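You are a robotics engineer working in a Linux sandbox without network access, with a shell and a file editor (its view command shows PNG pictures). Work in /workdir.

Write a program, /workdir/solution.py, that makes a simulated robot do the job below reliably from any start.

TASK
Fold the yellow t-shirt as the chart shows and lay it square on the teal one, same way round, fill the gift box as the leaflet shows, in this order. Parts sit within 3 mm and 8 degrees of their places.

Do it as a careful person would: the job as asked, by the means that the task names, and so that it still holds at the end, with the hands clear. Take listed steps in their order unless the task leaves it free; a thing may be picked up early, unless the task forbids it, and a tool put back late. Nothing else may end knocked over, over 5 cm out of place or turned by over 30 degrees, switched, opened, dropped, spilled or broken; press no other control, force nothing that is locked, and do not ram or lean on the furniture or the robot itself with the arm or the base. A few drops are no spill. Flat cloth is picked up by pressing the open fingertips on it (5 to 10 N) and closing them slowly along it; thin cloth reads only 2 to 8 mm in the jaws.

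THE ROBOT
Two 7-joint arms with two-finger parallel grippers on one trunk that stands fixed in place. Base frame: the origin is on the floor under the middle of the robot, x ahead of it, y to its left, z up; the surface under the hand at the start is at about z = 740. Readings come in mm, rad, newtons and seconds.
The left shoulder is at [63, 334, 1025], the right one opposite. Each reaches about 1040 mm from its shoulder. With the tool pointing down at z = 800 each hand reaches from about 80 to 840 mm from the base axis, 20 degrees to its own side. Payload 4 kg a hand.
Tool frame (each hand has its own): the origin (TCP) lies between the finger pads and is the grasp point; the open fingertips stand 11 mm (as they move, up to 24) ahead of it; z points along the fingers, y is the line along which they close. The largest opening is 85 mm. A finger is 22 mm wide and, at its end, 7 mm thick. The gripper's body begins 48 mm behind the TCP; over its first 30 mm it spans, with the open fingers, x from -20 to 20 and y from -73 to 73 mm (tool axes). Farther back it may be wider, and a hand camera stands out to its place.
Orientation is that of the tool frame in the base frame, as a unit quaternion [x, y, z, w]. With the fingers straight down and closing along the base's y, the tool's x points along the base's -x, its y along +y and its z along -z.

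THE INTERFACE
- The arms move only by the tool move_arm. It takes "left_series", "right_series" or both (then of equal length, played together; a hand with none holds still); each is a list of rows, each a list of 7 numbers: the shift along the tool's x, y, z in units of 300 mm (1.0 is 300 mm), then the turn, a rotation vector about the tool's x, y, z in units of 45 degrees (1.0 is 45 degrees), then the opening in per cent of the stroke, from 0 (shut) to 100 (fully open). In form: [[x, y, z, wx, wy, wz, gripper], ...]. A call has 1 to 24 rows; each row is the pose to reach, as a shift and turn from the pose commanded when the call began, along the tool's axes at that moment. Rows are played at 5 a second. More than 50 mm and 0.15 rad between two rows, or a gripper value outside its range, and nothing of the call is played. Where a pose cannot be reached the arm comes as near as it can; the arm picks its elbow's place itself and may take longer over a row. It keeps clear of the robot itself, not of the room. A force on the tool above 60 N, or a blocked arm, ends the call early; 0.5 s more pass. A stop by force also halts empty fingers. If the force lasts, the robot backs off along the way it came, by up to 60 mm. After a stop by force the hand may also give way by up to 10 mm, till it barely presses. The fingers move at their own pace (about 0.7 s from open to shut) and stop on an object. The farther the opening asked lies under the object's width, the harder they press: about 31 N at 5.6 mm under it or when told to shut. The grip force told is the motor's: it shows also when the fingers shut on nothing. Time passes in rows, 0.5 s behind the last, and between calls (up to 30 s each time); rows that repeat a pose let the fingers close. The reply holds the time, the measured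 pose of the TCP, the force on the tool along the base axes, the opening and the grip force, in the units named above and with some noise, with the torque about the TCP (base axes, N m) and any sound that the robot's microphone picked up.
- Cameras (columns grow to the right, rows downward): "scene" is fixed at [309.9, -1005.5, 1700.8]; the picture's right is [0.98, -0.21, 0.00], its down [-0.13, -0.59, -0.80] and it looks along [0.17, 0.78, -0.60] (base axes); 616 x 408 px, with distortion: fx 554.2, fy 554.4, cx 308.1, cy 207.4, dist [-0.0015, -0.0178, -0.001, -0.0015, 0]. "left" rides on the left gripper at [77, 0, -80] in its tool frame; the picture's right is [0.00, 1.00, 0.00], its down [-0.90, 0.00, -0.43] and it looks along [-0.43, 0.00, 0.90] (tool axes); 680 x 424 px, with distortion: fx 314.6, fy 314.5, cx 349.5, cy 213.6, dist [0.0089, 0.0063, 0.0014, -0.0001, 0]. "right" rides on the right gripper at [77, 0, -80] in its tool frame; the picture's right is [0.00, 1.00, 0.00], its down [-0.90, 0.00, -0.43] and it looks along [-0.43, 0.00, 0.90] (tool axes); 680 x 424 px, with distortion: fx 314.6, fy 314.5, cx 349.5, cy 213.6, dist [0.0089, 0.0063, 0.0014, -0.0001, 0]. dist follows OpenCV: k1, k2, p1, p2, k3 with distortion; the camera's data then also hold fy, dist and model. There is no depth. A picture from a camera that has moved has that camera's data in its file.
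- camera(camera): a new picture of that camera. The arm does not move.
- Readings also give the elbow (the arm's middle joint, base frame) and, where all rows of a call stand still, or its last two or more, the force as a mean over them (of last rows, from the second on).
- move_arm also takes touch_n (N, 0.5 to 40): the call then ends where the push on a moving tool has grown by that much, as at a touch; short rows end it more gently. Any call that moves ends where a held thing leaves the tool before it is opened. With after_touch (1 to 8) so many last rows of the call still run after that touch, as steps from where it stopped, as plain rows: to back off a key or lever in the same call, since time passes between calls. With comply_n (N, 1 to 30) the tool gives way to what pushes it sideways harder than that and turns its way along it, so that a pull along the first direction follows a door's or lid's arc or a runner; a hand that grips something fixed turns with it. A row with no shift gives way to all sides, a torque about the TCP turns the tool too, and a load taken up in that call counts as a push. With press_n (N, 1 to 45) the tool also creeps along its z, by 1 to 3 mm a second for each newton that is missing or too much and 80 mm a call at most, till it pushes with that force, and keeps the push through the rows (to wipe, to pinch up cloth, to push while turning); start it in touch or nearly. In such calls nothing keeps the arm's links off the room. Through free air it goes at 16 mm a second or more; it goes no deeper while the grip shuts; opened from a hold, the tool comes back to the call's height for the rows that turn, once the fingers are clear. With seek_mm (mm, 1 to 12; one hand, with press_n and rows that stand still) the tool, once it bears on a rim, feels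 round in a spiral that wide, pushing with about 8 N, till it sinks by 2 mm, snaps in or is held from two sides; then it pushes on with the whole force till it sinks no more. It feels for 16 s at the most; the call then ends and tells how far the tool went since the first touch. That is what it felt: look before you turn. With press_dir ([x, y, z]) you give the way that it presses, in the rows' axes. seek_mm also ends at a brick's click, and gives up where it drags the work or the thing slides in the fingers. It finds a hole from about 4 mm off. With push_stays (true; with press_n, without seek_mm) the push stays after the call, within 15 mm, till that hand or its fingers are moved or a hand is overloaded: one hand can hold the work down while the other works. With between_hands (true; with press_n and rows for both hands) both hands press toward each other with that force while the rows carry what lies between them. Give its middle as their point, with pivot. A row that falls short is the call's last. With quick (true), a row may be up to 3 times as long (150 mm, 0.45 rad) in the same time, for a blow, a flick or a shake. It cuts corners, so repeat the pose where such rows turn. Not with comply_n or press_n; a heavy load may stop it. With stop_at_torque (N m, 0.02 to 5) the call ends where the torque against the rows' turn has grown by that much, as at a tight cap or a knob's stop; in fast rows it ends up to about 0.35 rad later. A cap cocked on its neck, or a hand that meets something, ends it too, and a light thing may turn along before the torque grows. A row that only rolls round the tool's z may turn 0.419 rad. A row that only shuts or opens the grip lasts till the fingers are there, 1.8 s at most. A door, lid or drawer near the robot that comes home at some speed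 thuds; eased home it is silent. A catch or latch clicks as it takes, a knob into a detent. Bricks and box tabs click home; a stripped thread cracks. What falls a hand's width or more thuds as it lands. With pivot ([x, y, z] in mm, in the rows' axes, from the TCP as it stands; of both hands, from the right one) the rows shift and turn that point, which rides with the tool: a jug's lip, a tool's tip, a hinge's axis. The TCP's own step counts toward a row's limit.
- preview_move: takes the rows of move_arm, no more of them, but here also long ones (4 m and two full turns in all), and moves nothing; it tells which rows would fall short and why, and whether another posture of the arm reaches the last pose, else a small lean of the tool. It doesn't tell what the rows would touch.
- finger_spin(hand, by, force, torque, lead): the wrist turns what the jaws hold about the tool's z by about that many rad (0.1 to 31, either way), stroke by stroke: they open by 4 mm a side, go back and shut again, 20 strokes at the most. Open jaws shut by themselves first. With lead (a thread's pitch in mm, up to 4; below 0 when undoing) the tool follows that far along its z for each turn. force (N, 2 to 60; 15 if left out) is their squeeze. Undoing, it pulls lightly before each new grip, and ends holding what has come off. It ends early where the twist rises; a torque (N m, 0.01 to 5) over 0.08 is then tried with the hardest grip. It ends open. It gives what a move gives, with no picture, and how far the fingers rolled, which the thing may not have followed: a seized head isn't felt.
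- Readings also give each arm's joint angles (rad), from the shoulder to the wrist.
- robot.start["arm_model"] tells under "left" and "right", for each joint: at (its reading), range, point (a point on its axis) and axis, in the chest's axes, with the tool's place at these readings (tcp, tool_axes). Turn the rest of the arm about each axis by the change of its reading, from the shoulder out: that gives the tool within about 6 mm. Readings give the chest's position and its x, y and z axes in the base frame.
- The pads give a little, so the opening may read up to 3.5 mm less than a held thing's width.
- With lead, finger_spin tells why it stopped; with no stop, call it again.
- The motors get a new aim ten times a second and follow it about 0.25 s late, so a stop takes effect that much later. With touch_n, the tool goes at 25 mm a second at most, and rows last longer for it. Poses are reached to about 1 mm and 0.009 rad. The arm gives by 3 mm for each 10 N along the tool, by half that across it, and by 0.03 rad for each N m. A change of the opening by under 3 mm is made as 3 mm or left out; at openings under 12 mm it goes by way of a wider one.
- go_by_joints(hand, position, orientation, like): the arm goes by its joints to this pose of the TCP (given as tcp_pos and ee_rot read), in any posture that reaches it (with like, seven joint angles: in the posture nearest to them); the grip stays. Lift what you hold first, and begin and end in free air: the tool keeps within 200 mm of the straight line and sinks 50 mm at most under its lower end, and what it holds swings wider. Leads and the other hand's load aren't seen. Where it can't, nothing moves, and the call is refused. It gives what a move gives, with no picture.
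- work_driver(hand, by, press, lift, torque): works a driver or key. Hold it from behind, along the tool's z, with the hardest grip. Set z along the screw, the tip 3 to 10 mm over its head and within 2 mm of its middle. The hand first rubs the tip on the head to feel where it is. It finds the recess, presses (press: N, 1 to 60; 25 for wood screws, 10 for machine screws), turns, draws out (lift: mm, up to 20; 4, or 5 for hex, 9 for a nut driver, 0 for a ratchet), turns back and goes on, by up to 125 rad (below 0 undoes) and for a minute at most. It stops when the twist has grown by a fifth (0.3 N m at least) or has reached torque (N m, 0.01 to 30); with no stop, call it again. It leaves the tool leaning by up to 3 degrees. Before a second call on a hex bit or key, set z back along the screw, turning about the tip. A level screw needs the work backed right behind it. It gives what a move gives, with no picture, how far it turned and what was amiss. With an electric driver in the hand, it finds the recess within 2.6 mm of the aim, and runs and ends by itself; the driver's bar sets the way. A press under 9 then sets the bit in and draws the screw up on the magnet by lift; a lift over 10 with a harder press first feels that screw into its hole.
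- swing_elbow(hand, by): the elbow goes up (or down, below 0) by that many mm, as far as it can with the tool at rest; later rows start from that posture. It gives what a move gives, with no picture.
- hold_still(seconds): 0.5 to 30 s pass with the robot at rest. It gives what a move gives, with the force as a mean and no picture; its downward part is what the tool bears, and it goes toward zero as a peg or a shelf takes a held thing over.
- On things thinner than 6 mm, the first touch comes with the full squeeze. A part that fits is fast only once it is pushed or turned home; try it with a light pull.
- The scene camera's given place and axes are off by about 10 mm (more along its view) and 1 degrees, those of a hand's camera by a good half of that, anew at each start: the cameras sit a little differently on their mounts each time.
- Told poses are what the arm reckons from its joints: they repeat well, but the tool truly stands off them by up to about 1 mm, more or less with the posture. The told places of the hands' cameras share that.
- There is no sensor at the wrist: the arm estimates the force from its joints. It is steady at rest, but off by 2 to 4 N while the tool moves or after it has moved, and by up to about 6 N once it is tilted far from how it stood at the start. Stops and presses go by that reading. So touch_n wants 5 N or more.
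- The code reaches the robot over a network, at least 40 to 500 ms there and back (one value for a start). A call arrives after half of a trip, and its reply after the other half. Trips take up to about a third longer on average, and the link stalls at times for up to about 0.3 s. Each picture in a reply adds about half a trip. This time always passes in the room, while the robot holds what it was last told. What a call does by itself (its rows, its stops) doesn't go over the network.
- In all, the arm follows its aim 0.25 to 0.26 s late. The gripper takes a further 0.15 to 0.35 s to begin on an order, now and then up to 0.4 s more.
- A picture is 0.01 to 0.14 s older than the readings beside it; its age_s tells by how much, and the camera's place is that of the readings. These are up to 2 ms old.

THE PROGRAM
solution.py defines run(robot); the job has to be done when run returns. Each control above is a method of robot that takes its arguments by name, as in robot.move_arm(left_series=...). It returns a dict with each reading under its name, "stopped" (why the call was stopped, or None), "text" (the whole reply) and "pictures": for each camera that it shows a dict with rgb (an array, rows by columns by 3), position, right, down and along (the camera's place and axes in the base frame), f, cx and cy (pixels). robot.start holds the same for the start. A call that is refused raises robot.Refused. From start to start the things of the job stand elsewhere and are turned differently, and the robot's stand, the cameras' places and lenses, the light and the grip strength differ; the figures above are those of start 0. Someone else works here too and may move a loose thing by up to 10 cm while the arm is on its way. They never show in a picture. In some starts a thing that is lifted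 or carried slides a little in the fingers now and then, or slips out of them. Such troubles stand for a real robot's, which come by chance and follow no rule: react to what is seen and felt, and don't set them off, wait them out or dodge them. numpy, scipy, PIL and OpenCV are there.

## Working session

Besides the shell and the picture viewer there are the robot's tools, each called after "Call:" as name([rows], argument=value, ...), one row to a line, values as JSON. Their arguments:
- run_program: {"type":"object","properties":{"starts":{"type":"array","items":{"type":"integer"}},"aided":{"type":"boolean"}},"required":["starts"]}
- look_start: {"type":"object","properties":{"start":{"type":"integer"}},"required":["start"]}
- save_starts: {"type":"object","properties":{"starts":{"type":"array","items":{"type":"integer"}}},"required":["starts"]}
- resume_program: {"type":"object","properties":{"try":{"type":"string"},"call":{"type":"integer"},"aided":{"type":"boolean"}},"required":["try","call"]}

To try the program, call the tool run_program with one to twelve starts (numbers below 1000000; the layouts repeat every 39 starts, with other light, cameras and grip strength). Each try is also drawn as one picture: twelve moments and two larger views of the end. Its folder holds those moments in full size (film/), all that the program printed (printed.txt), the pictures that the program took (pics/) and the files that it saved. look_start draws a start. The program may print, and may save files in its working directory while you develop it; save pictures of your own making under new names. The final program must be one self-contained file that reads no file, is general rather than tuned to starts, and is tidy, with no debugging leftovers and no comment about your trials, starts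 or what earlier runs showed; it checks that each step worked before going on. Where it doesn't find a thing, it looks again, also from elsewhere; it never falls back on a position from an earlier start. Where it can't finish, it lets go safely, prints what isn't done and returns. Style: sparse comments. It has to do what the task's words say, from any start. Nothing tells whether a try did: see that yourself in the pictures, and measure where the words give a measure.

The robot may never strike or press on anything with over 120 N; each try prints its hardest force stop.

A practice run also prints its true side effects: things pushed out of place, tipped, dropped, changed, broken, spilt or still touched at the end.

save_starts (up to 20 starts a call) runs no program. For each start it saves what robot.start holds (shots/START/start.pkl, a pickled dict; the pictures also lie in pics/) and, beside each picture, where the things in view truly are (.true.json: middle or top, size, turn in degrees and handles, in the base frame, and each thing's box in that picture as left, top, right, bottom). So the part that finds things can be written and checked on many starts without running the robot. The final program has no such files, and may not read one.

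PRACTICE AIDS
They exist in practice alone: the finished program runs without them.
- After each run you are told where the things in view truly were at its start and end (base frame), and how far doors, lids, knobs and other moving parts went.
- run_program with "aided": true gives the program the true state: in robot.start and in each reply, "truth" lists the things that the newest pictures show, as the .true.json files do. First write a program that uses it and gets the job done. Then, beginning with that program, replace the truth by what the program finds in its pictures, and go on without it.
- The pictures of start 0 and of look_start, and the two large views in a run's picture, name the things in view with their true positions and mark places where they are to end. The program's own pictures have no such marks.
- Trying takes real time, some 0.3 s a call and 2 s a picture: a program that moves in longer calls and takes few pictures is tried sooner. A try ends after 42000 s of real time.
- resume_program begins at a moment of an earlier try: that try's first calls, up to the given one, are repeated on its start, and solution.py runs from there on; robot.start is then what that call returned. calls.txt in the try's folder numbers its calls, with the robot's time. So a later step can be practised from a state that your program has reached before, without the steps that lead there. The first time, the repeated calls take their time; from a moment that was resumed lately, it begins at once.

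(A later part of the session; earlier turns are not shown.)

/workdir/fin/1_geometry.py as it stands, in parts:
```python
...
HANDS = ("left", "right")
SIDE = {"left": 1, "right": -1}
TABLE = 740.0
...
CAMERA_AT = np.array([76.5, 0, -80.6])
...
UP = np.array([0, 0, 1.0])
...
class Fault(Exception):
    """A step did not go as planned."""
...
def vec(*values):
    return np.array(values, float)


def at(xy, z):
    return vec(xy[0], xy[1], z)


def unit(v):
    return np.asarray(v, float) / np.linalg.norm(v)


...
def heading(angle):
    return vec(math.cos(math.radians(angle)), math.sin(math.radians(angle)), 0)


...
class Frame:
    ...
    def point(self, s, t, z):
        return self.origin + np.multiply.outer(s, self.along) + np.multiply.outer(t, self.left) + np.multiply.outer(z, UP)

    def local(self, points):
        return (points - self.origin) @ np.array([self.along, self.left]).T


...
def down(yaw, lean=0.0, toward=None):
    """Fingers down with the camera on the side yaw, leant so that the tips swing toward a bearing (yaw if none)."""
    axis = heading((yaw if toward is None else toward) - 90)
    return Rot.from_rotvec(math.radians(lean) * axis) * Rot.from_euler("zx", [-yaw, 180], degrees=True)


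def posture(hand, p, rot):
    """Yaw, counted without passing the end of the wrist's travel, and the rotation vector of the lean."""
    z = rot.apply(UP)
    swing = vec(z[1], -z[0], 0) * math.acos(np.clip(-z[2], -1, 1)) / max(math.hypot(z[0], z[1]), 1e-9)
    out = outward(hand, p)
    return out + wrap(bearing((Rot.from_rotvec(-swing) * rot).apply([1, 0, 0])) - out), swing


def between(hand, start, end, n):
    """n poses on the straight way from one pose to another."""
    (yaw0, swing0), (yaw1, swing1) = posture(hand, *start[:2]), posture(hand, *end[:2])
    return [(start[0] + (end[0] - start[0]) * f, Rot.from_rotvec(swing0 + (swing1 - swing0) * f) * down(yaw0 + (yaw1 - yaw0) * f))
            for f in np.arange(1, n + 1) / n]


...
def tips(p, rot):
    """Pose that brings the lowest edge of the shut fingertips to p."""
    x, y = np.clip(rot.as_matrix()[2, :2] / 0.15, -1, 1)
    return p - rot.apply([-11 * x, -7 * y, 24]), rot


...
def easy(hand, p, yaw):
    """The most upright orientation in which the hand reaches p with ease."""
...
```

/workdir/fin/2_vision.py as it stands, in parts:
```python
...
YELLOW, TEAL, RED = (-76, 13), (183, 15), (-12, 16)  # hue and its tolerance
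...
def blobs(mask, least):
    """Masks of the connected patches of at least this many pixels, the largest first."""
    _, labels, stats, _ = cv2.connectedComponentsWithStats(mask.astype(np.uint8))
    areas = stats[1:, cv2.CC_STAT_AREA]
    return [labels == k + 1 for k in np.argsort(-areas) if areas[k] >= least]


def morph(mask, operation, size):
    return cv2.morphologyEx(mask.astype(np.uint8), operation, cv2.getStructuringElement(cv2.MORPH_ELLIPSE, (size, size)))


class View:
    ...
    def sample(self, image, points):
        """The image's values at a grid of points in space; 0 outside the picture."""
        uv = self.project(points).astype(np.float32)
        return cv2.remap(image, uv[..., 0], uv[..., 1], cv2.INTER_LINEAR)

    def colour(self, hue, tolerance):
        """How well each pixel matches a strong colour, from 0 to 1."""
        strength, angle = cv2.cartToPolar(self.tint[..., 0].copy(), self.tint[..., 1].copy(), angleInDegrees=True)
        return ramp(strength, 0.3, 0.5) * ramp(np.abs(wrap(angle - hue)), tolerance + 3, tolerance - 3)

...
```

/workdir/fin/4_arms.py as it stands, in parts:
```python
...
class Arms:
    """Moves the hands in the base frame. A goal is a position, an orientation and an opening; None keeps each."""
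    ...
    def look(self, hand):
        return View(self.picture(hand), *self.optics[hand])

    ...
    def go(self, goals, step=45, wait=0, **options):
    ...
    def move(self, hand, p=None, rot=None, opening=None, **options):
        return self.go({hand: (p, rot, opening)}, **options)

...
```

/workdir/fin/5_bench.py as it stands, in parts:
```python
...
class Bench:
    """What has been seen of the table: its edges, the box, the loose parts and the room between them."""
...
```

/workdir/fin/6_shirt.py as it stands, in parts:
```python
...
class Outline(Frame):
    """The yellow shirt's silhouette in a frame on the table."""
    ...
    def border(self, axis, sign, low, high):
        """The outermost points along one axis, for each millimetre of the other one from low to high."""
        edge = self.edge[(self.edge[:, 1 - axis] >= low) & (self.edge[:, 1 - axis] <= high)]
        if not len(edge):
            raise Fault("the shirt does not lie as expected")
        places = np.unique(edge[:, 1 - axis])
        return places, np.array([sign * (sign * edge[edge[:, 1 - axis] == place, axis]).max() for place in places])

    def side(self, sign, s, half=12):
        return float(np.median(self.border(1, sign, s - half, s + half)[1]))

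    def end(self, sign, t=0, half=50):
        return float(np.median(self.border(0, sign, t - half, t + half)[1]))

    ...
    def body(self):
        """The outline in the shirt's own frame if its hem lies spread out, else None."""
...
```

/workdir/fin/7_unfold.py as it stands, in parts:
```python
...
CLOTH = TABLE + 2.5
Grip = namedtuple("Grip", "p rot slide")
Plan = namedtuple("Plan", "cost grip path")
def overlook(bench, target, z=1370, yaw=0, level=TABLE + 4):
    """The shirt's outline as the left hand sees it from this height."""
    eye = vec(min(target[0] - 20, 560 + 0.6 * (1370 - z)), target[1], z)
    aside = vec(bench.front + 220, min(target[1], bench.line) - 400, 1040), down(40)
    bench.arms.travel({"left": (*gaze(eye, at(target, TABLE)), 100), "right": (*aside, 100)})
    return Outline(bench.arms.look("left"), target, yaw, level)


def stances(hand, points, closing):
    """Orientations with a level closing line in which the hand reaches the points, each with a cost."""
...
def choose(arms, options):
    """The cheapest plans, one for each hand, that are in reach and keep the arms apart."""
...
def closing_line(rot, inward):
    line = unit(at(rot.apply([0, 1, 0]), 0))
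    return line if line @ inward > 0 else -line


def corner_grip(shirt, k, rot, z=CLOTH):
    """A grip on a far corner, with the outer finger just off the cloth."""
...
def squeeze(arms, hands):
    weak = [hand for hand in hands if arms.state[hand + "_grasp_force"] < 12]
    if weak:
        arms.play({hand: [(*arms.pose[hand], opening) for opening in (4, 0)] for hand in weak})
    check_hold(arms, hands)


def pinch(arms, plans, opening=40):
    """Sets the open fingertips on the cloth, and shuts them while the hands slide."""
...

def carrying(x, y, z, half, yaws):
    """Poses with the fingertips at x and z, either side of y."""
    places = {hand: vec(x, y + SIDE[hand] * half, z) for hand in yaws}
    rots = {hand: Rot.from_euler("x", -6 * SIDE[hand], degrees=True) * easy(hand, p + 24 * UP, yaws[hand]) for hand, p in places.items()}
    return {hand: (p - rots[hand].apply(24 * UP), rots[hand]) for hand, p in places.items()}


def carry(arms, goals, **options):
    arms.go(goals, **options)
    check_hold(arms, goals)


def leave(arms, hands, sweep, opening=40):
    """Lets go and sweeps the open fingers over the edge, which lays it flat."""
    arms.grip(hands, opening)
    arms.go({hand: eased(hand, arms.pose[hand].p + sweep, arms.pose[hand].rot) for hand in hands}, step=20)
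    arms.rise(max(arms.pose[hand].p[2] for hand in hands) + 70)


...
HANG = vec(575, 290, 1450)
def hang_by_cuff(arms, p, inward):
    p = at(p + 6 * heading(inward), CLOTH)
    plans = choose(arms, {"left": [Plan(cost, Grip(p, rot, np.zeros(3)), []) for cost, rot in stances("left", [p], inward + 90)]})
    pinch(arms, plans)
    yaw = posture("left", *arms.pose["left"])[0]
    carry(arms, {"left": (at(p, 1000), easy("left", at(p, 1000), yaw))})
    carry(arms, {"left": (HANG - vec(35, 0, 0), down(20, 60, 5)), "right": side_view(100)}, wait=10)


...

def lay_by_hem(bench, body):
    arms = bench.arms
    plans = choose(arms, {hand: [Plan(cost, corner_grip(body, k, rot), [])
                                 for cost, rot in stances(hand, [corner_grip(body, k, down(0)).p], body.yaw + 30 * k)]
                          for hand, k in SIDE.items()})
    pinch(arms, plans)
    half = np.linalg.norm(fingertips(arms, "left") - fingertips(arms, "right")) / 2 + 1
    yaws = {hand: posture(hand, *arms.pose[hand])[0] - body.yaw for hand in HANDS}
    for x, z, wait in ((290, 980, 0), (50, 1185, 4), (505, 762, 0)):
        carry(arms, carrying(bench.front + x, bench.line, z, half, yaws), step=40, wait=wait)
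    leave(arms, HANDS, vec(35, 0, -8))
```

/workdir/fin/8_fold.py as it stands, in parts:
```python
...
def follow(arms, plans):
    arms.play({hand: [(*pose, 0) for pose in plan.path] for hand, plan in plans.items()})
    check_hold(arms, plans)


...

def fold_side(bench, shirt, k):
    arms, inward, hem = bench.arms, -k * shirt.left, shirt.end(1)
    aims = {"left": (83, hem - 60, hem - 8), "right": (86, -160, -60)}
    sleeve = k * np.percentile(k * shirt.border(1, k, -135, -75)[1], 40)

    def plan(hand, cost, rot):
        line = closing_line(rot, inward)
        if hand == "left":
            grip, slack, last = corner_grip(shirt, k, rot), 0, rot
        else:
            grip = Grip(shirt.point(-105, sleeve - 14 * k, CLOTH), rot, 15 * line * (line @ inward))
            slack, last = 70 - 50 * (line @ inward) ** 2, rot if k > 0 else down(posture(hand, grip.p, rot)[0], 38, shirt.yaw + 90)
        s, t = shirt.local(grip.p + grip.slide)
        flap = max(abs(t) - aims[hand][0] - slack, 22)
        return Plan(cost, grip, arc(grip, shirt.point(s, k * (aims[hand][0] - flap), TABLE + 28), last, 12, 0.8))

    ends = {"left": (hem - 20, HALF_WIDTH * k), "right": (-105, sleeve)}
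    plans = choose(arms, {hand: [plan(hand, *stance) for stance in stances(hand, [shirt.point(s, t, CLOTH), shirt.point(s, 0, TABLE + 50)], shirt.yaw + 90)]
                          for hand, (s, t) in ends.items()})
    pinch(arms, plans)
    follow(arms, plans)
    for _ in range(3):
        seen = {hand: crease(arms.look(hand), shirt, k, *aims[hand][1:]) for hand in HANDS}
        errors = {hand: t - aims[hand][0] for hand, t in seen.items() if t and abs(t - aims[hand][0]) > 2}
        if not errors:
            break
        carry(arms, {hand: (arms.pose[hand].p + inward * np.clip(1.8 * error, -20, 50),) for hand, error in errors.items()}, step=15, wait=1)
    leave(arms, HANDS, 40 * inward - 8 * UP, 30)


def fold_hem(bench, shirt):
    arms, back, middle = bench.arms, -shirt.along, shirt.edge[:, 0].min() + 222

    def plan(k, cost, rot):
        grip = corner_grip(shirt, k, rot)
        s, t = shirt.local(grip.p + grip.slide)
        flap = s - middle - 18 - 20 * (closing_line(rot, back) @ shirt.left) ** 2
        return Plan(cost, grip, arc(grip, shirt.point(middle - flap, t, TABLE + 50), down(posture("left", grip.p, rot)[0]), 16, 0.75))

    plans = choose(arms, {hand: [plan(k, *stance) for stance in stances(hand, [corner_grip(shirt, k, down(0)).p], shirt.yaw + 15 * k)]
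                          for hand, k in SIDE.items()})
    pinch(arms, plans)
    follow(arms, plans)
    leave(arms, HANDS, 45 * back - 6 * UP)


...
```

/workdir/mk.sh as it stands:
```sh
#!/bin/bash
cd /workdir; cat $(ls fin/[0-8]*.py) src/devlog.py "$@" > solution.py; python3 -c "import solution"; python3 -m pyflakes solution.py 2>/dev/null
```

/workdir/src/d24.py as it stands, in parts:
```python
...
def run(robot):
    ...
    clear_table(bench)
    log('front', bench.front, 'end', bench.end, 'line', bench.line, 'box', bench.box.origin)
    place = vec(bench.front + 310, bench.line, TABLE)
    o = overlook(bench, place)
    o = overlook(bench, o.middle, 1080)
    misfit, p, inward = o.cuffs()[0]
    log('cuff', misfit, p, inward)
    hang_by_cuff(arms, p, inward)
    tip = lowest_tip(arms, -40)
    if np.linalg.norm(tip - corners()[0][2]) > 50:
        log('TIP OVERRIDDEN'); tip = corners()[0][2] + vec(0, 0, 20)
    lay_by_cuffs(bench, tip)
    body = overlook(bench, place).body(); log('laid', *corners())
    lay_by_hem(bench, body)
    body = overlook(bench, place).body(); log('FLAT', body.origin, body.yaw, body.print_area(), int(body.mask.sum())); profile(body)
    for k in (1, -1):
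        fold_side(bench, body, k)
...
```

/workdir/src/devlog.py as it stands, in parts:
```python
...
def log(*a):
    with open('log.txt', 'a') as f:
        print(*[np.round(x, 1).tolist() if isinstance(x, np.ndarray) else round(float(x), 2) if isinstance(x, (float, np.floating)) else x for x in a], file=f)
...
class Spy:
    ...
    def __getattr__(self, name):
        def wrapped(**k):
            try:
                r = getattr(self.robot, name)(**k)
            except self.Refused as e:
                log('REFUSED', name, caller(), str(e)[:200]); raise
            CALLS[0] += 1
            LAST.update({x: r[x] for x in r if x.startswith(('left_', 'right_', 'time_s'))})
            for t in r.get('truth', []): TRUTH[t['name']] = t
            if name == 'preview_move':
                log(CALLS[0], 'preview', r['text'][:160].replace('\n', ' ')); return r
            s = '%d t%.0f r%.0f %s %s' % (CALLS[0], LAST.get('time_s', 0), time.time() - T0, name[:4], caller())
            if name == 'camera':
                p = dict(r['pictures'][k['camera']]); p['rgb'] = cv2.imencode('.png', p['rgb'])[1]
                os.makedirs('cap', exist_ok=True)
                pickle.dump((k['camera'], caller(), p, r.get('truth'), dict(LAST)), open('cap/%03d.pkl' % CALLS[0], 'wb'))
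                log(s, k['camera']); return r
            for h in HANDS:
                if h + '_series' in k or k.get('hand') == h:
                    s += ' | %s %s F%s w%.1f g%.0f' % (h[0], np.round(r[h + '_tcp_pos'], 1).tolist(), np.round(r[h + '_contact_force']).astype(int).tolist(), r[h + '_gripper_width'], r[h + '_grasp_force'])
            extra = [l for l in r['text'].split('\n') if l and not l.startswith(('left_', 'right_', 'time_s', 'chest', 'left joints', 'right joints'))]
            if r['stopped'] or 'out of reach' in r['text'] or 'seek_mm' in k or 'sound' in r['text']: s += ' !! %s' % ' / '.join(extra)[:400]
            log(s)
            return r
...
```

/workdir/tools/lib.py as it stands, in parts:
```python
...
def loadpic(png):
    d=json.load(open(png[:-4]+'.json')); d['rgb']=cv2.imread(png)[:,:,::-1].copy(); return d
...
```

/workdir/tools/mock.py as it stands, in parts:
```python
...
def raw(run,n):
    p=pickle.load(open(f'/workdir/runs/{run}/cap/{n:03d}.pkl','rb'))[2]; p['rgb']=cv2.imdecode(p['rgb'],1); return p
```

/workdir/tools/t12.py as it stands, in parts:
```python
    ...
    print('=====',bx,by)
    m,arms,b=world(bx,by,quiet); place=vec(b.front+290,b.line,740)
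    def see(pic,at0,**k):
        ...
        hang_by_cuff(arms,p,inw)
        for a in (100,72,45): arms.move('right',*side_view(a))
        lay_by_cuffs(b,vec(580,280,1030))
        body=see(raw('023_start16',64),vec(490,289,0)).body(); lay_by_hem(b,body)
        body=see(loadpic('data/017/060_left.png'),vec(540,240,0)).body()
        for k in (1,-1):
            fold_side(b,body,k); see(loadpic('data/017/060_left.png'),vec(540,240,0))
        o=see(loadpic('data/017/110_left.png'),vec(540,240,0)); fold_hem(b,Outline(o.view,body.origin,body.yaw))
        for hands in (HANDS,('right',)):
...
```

View /workdir/view/a.png

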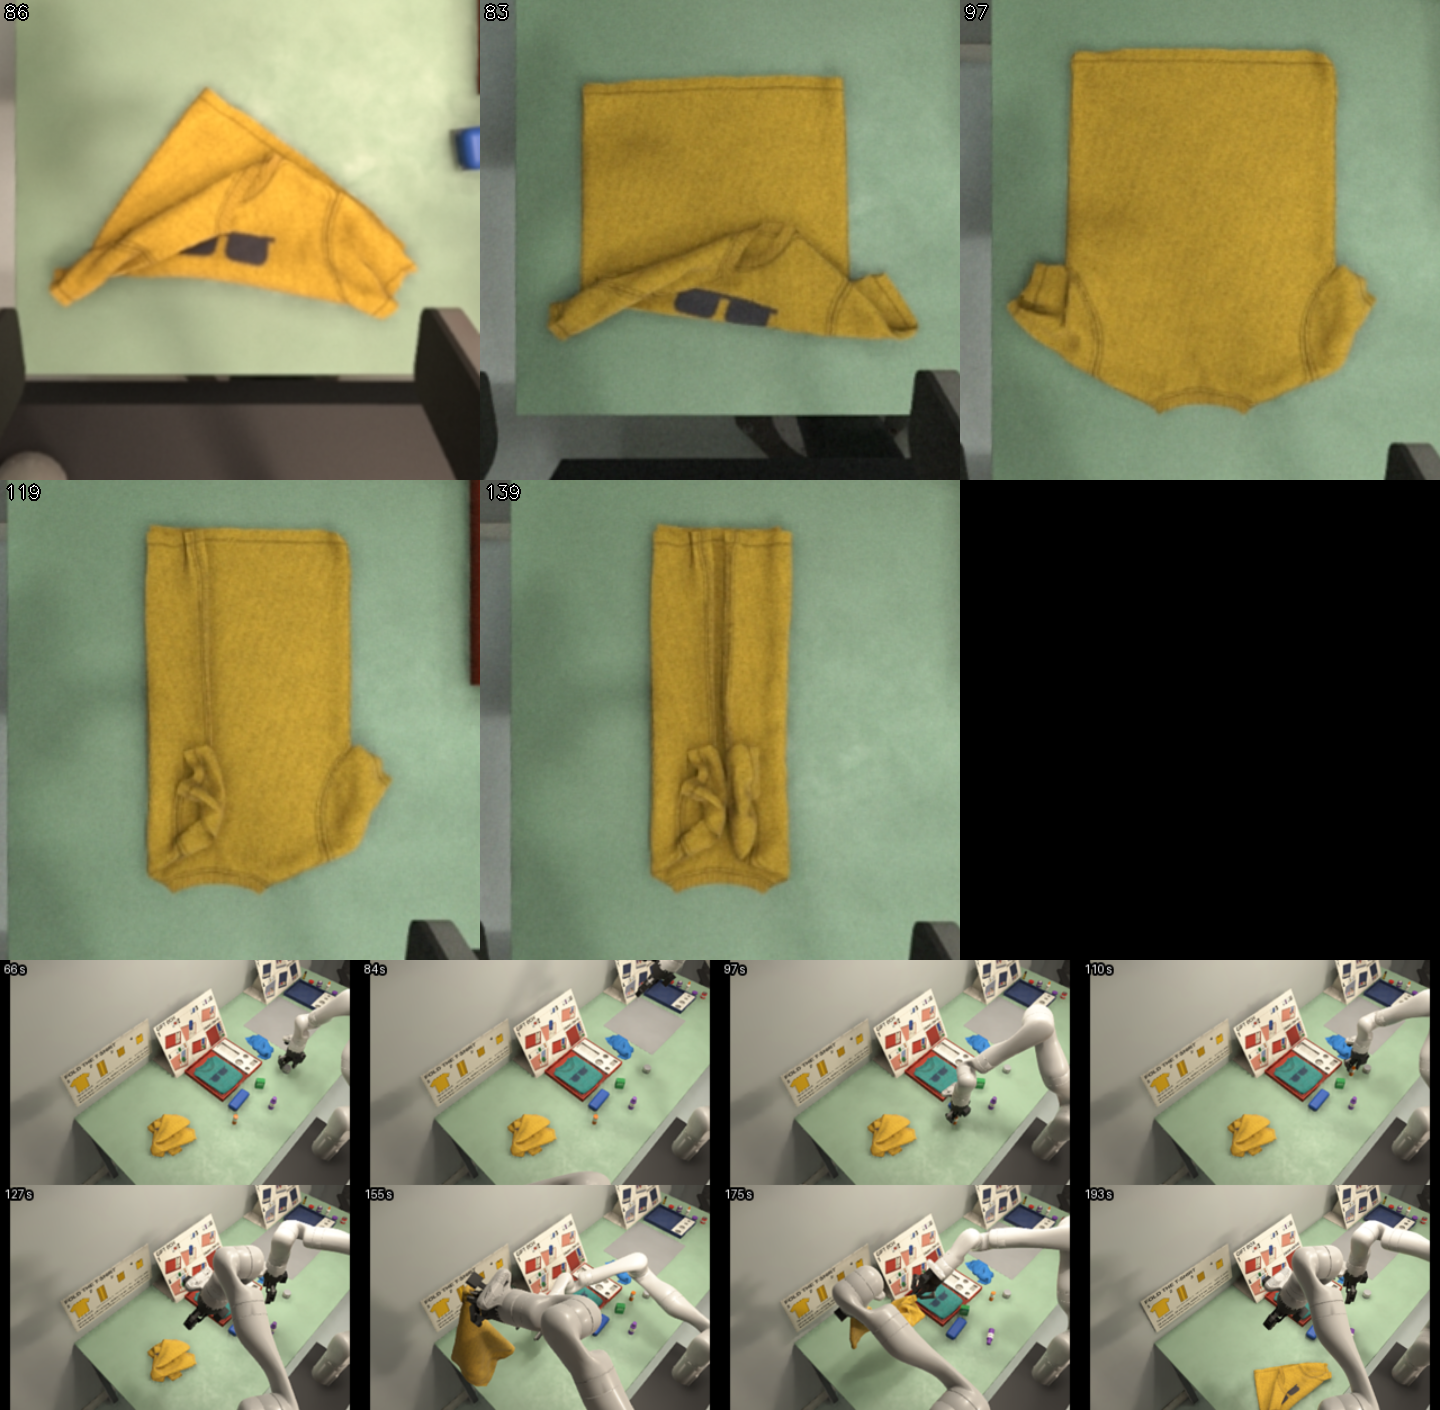

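```bash
cd /workdir; python3 - <<'EOF'
def rep(f,a,b):
    s=open(f).read(); assert a in s,(f,a); open(f,'w').write(s.replace(a,b))
rep('src/devlog.py',"""r[h + '_gripper_width'], r[h + '_grasp_force'])""","""r[h + '_gripper_width'], r[h + '_grasp_force'])
                    s += ' e%.0f' % r[h + '_elbow'][2]
                    if r[h + '_elbow'][2] < 1000: s += ' !!LOW'""")
s=open('fin/7_unfold.py').read()
a=s.index("HANG = "); b=s.index("def lay_by_hem")
new='''HANG, VIEWS = vec(590, 300, 1120), (55, 82, 110)


def side_view(angle):
    """A level view of the hanging shirt's lower end. The hand lies on its side, which keeps the arm high."""
    rot = down(angle - 100, 52, angle - 10)
    return HANG - 230 * heading(angle) + 30 * UP - rot.apply(CAMERA_AT), rot


def hang_by_cuff(arms, p, inward):
    p = at(p + 6 * heading(inward), CLOTH)
    plans = choose(arms, {"left": [Plan(cost, Grip(p, rot, np.zeros(3)), []) for cost, rot in stances("left", [p], inward + 90)]})
    pinch(arms, plans)
    yaw = posture("left", *arms.pose["left"])[0]
    carry(arms, {"left": (at(p, 1000), easy("left", at(p, 1000), yaw))})
    carry(arms, {"left": (HANG + vec(-35, 0, 430), down(-10, 75, 0)), "right": side_view(VIEWS[0])}, wait=12)


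def lowest_tip(arms):
    """Of the tips that hang lowest, the one on the right hand's side. It is carved out of three silhouettes."""
    cells = HANG + np.stack(np.mgrid[-90:91:3, -90:91:3, -90:120:3], -1).reshape(61, -1, 3)
    cloth = np.ones(cells.shape[:2], bool)
    for angle in VIEWS:
        arms.move("right", *side_view(angle), wait=1)
        view = arms.look("right")
        silhouettes = blobs(morph(view.colour(*YELLOW) > 0.5, cv2.MORPH_CLOSE, 5), 400)
        cloth &= view.sample(np.sum(silhouettes + [0 * view.grey], 0, np.float32), cells) > 0.5
    if cloth.sum() < 30:
        raise Fault("the lower end of the hanging shirt was not seen")
    rank = cells[cloth] @ vec(0, 0.4, 1)
    return cells[cloth][rank < np.sort(rank)[3] + 9].mean(0)


def lay_by_cuffs(bench, tip):
    arms, yaws = bench.arms, {"left": -90, "right": 90}
    arms.move("right", tip - vec(0, 110, -15), down(90, 80), 55)
    arms.move("right", tip + 5 * UP, step=35, wait=1)
    arms.grip(["right"], 0)
    squeeze(arms, ["right"])
    carry(arms, {"left": (vec(600, bench.line + 150, 1300), down(-90, 30, -20)), "right": (vec(600, bench.line - 150, 1130), down(90, 45, 70))})
    for x, z, wait in ((520, 1076, 2), (490, 996, 0), (220, 806, 0), (120, 766, 0)):
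        carry(arms, carrying(bench.front + x, bench.line, z, 200, yaws), step=40, wait=wait)
    leave(arms, HANDS, np.zeros(3), 50)


'''
s=s[:a]+new+s[b:]
s=s.replace("((290, 980, 0), (50, 1185, 4), (505, 762, 0))","((290, 980, 0), (35, 1185, 4), (485, 762, 0))")
s=s.replace('''def carrying(x''','''def splayed(hand, rot, angle):
    """Leans the wrist away from the other hand."""
    return Rot.from_euler("x", -angle * SIDE[hand], degrees=True) * rot


def carrying(x''').replace('''Rot.from_euler("x", -6 * SIDE[hand], degrees=True) * easy(hand, p + 24 * UP, yaws[hand])''','''splayed(hand, easy(hand, p + 24 * UP, yaws[hand]), 6 * (len(yaws) - 1))''')
open('fin/7_unfold.py','w').write(s)

s=open('fin/8_fold.py').read()
a=s.index("def fold_side"); b=s.index("    pinch(arms, plans)\n    follow(arms, plans)\n    for _ in")
new='''def peel(grip, way, rot, lead):
    """Poses that roll the gripped edge over, keeping low, in step with another edge that has lead millimetres to go."""
    start, turn, length = grip.p + grip.slide, (rot * grip.rot.inv()).as_rotvec(), np.linalg.norm(way)
    poses = []
    for f in np.arange(1, 15) / 14:
        gone = max(length - (1 - f) * max(lead, length), 0)
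        z = min(6 + 7 * math.sqrt(gone), 36, 26 + (length - gone) / 3)
        poses.append(tips(start + unit(way) * gone + z * UP, Rot.from_rotvec(f * turn) * grip.rot))
    return poses


def fold_side(bench, shirt, k):
    arms, inward, hem = bench.arms, -k * shirt.left, shirt.end(1)
    aims = {"left": (84, hem - 60, hem - 8), "right": (88, -160, -60)}
    s, t = shirt.border(1, k, -150, -60)
    sleeve = shirt.point(s, uniform_filter1d(t, 15), CLOTH)
    lead = 2 * (np.abs(t).max() - 50 - aims["right"][0])

    def grip(hand, rot):
        if hand == "left":
            return corner_grip(shirt, k, rot)
        line = closing_line(rot, inward)
        return Grip(sleeve[np.argmin(sleeve @ (line + 2 * inward))] + 14 * unit(line + 2 * inward), rot, 15 * line * (line @ inward))

    def plan(hand, cost, rot):
        taken = grip(hand, rot)
        slack = 14 if hand == "left" else 50 - 30 * (closing_line(rot, inward) @ inward) ** 2
        last = down(posture(hand, taken.p, rot)[0], 38, shirt.yaw + 90) if hand == "right" and k < 0 else rot
        way = max(2 * (abs(shirt.local(taken.p + taken.slide)[1]) - aims[hand][0]) - slack, 40)
        return Plan(cost, taken, peel(taken, way * inward, last, lead))

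    ends = {hand: grip(hand, down(shirt.yaw)).p for hand in HANDS}
    plans = choose(arms, {hand: [plan(hand, *stance) for stance in stances(hand, [p, p + 160 * inward + 40 * UP], shirt.yaw + 90)]
                          for hand, p in ends.items()})
'''
s=s[:a]+new+s[b:]
s=s.replace('''    def plan(k, cost, rot):
        grip = corner_grip(shirt, k, rot)''','''    def plan(hand, cost, rot):
        grip = corner_grip(shirt, SIDE[hand], rot)''').replace('''down(posture("left", grip.p, rot)[0]), 16, 0.75))''','''splayed(hand, down(posture(hand, grip.p, rot)[0]), 12), 16, 0.75))''').replace("[plan(k, *stance)","[plan(hand, *stance)")
open('fin/8_fold.py','w').write(s)
rep('src/d24.py','lowest_tip(arms, -40)','lowest_tip(arms)')
rep('tools/t12.py',"for a in (100,72,45)","for a in VIEWS")
rep('tools/t12.py',"vec(580,280,1030)","vec(590,270,1125)")
rep('tools/t12.py',"loadpic('data/017/110_left.png'),vec(540,240,0)); fold_hem(b,Outline(o.view,body.origin,body.yaw))","raw('024_start3',139),vec(558,242,0)); fold_hem(b,Outline(o.view,place,-1))")
rep('tools/t12.py',"loadpic('data/017/060_left.png'),vec(540,240,0)","raw('024_start3',97),vec(558,242,0)")
rep('tools/t12.py',"b.front+290","b.front+280")
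EOF
python3 tools/t12.py 2>&1 | grep "^  \|===\|FAULT\|Error\|line\|fold_\|cuff" | cut -c1-170
cat > src/d25.py <<'EOF'


def run(robot):
    arms = Arms(Spy(robot))
    bench = Bench(arms)
    log('front', bench.front, 'line', bench.line)
    def steps(goals):
        ends = {h: (tuple(g) + (None,))[:3] for h, g in goals.items()}
        paths = {h: between(h, arms.pose[h], g, 4) for h, g in ends.items()}
        for i in range(4):
            try: arms.go({h: paths[h][i] for h in paths})
            except Fault as f: log('FAULT', f)
            log('      q', *[np.array(arms.state[h + '_joint angles']) for h in paths])
    overlook(bench, vec(bench.front + 330, bench.line, TABLE), 1080)
    log('hang'); steps({"left": (HANG + vec(-35, 0, 430), down(-10, 75, 0)), "right": side_view(VIEWS[0])})
    for a in VIEWS[1:]:
        log('view', a); steps({'right': side_view(a)})
    tip = HANG + vec(0, -20, 5)
    log('pre'); steps({'right': (tip - vec(0, 110, -15), down(90, 80))}); steps({'right': (tip, down(90, 80))})
    log('spread'); steps({"left": (vec(600, bench.line + 150, 1300), down(-90, 30, -20)), "right": (vec(600, bench.line - 150, 1130), down(90, 45, 70))})
    steps(carrying(bench.front + 520, bench.line, 1076, 200, {"left": -90, "right": 90}))
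    log('hem')
    for x, z in ((290, 980), (35, 1185), (485, 900)):
        steps(carrying(bench.front + x, bench.line, z, 140, {"left": -60, "right": 60}))
EOF
./mk.sh src/d25.py
```

```text
===== 720 -230
pinch<hang_by_cuff 4 [('l', [440.0, 299.0, 812.0], -15, 0)] gap 277
pinch<hang_by_cuff 3 [('l', [440.0, 299.0, 766.0], -15, 0)] gap 309
grip<pinch<hang_by_cuff 1 [('l', [440.0, 299.0, 766.0], -15, 0)] gap 312
pinch<hang_by_cuff 1 [('l', [440.0, 299.0, 772.0], -15, 0)] gap 311
carry<hang_by_cuff 6 [('l', [440.0, 299.0, 1000.0], -15, 0)] gap 291
carry<hang_by_cuff 24 [('l', [555.0, 300.0, 1550.0], -10, 75), ('r', [449.0, 211.0, 1100.0], -45, 52)] gap 227
carry<hang_by_cuff 1 [('l', [555.0, 300.0, 1550.0], -10, 75), ('r', [449.0, 211.0, 1100.0], -45, 52)] gap 277
lay_by_cuffs 12 [('r', [590.0, 160.0, 1140.0], 90, 80)] gap 328
lay_by_cuffs 5 [('r', [590.0, 270.0, 1130.0], 90, 80)] gap 296
grip<lay_by_cuffs 1 [('r', [590.0, 270.0, 1130.0], 90, 80)] gap 296
carry<lay_by_cuffs 11 [('l', [600.0, 400.0, 1300.0], -90, 30), ('r', [600.0, 100.0, 1130.0], 90, 45)] gap 221
carry<lay_by_cuffs 9 [('l', [761.0, 451.0, 1098.0], -89, 22), ('r', [758.0, 41.0, 1095.0], 88, 39)] gap 222
carry<lay_by_cuffs 3 [('l', [736.0, 452.0, 1020.0], -89, 11), ('r', [731.0, 43.0, 1017.0], 89, 27)] gap 242
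carry<lay_by_cuffs 9 [('l', [470.0, 453.0, 830.0], -90, 6), ('r', [470.0, 47.0, 830.0], 90, 6)] gap 224
carry<lay_by_cuffs 3 [('l', [370.0, 453.0, 790.0], -90, 6), ('r', [370.0, 47.0, 790.0], 90, 6)] gap 224
grip<leave<lay_by_cuffs 1 [('l', [370.0, 453.0, 790.0], -90, 6), ('r', [370.0, 47.0, 790.0], 90, 6)] gap 224
leave<lay_by_cuffs 1 [('l', [370.0, 453.0, 790.0], -90, 6), ('r', [370.0, 47.0, 790.0], 90, 6)] gap 224
rise<leave<lay_by_cuffs 2 [('l', [370.0, 453.0, 860.0], -90, 6), ('r', [370.0, 47.0, 860.0], 90, 6)] gap 224
pinch<fold_side 15 [('l', [723.0, 401.0, 812.0], -1, 0), ('r', [427.0, 469.0, 812.0], 59, 48)] gap 36
pinch<fold_side 3 [('l', [723.0, 401.0, 766.0], -1, 0), ('r', [427.0, 469.0, 767.0], 59, 48)] gap 45
pinch<fold_side 4 [('l', [723.0, 386.0, 766.0], -1, 0), ('r', [433.0, 465.0, 767.0], 59, 48)] gap 56
pinch<fold_side 1 [('l', [723.0, 386.0, 772.0], -1, 0), ('r', [433.0, 465.0, 773.0], 59, 48)] gap 56
follow<fold_side 14 [('l', [721.0, 302.0, 792.0], -1, 0), ('r', [429.0, 252.0, 793.0], 59, 48)] gap 49
grip<leave<fold_side 1 [('l', [721.0, 302.0, 792.0], -1, 0), ('r', [429.0, 252.0, 793.0], 59, 48)] gap 190
leave<fold_side 3 [('l', [720.0, 262.0, 784.0], -1, 0), ('r', [428.0, 212.0, 785.0], 59, 48)] gap 198
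rise<leave<fold_side 2 [('l', [720.0, 262.0, 855.0], -1, 0), ('r', [428.0, 212.0, 855.0], 59, 48)] gap 165
pinch<fold_side 13 [('l', [722.0, 106.0, 812.0], -1, 0), ('r', [443.0, 59.0, 813.0], -1, 12)] gap 56
pinch<fold_side 3 [('l', [722.0, 106.0, 766.0], -1, 0), ('r', [443.0, 59.0, 768.0], -1, 12)] gap 59
pinch<fold_side 4 [('l', [723.0, 121.0, 766.0], -1, 0), ('r', [443.0, 74.0, 768.0], -1, 12)] gap 61
pinch<fold_side 1 [('l', [723.0, 121.0, 772.0], -1, 0), ('r', [443.0, 74.0, 774.0], -1, 12)] gap 59
follow<fold_side 14 [('l', [724.0, 203.0, 792.0], -1, 0), ('r', [441.0, 236.0, 792.0], -1, 38)] gap 50
grip<leave<fold_side 1 [('l', [724.0, 203.0, 792.0], -1, 0), ('r', [441.0, 236.0, 792.0], -1, 38)] gap 141
leave<fold_side 3 [('l', [725.0, 243.0, 784.0], -1, 0), ('r', [442.0, 276.0, 784.0], -1, 38)] gap 140
rise<leave<fold_side 2 [('l', [725.0, 243.0, 854.0], -1, 0), ('r', [442.0, 276.0, 854.0], -1, 38)] gap 120
pinch<fold_hem 14 [('l', [737.0, 312.0, 813.0], 104, 12), ('r', [724.0, 176.0, 813.0], 29, 40)] gap 66
pinch<fold_hem 3 [('l', [737.0, 312.0, 768.0], 104, 12), ('r', [724.0, 176.0, 768.0], 29, 40)] gap 66
pinch<fold_hem 4 [('l', [722.0, 308.0, 768.0], 104, 12), ('r', [716.0, 189.0, 768.0], 29, 40)] gap 48
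pinch<fold_hem 1 [('l', [722.0, 308.0, 774.0], 104, 12), ('r', [716.0, 189.0, 774.0], 29, 40)] gap 48
follow<fold_hem 16 [('l', [349.0, 314.0, 816.0], 104, 12), ('r', [360.0, 204.0, 815.0], 29, 12)] gap 39
grip<leave<fold_hem 1 [('l', [349.0, 314.0, 816.0], 104, 12), ('r', [360.0, 204.0, 815.0], 29, 12)] gap 45
leave<fold_hem 3 [('l', [304.0, 315.0, 810.0], 104, 12), ('r', [315.0, 205.0, 809.0], 29, 12)] gap 45
rise<leave<fold_hem 2 [('l', [304.0, 315.0, 880.0], 104, 12), ('r', [315.0, 205.0, 880.0], 29, 12)] gap 45
===== 670 -380
===== 670 -30
===== 770 -80
===== 770 -280
```

Call:
run_program(starts=[12,15])

```text
start 12: the program ran to its end; ended at 100 s after 53 calls; force stops 0; side effects: none; picture: runs/025_start12/film.png
truly, at the start (base frame, mm): yellow t-shirt middle [606.0, 87.0, 761.0], its own corners (two of the hem, then the upper outer ends) [[570.0, 83.0, 750.0], [597.0, 90.0, 741.0], [630.0, 37.0, 741.0], [527.0, 146.0, 741.0]], the middle of its top edge [641.0, 136.0, 743.0], 23% lying open; small glasses case middle [484.0, -270.0, 759.0], turned 5.0 degrees; strap tin middle [635.0, -130.0, 757.0], turned -144.0 degrees; lens mist bottle middle [350.0, -355.0, 783.0], turned -93.0 degrees; sun stick middle [426.0, -165.0, 771.0], turned -84.0 degrees; wipes box middle [465.0, -416.0, 770.0], turned 37.0 degrees; folded teal t-shirt middle [667.0, -325.0, 754.0], turned -90.0 degrees; gift box middle [670.0, -380.0, 754.0], turned -90.0 degrees
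truly, at the end (base frame, mm): yellow t-shirt middle [606.0, 87.0, 761.0], its own corners (two of the hem, then the upper outer ends) [[570.0, 83.0, 750.0], [597.0, 90.0, 741.0], [630.0, 37.0, 741.0], [527.0, 146.0, 741.0]], the middle of its top edge [641.0, 136.0, 743.0], 23% lying open; small glasses case middle [484.0, -270.0, 759.0], turned 5.0 degrees; strap tin middle [635.0, -130.0, 757.0], turned -144.0 degrees; lens mist bottle middle [350.0, -355.0, 783.0], turned -93.0 degrees; sun stick middle [426.0, -165.0, 771.0], turned -84.0 degrees; wipes box middle [465.0, -416.0, 770.0], turned 37.0 degrees; folded teal t-shirt middle [667.0, -325.0, 754.0], turned -90.0 degrees; gift box leaflet middle [901.0, -370.0, 873.0], turned -90.0 degrees; gift box middle [670.0, -380.0, 754.0], turned -90.0 degrees

start 15: the program ran to its end; ended at 74 s after 54 calls; force stops 0; side effects: none; picture: runs/025_start15/film.png
truly, at the start (base frame, mm): yellow t-shirt middle [596.0, 487.0, 761.0], its own corners (two of the hem, then the upper outer ends) [[562.0, 500.0, 750.0], [589.0, 494.0, 741.0], [592.0, 431.0, 741.0], [556.0, 576.0, 741.0]], the middle of its top edge [650.0, 511.0, 743.0], 23% lying open; small glasses case middle [424.0, 112.0, 759.0], turned 122.0 degrees; strap tin middle [324.0, -43.0, 757.0], turned 92.0 degrees; lens mist bottle middle [471.0, -180.0, 783.0], turned -168.0 degrees; sun stick middle [480.0, -92.0, 771.0], turned -97.0 degrees; wipes box middle [490.0, 307.0, 770.0], turned 41.0 degrees; gift box middle [670.0, -30.0, 754.0], turned -90.0 degrees; folded teal t-shirt middle [667.0, 25.0, 754.0], turned -90.0 degrees; blue cloth middle [616.0, -292.0, 762.0], its own corners [[629.0, -345.0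, 740.0], [728.0, -297.0, 740.0], [671.0, -346.0, 771.0], [580.0, -225.0, 740.0]], 20% lying open
truly, at the end (base frame, mm): yellow t-shirt middle [596.0, 487.0, 761.0], its own corners (two of the hem, then the upper outer ends) [[562.0, 500.0, 750.0], [589.0, 494.0, 741.0], [592.0, 431.0, 741.0], [556.0, 576.0, 741.0]], the middle of its top edge [650.0, 511.0, 743.0], 23% lying open; small glasses case middle [424.0, 112.0, 759.0], turned 122.0 degrees; strap tin middle [324.0, -43.0, 757.0], turned 92.0 degrees; lens mist bottle middle [471.0, -180.0, 783.0], turned -168.0 degrees; sun stick middle [480.0, -92.0, 771.0], turned -97.0 degrees; wipes box middle [490.0, 307.0, 770.0], turned 41.0 degrees; folded teal t-shirt middle [667.0, 25.0, 754.0], turned -90.0 degrees; gift box middle [670.0, -30.0, 754.0], turned -90.0 degrees; gift box leaflet middle [901.0, -20.0, 873.0], turned -90.0 degrees
```

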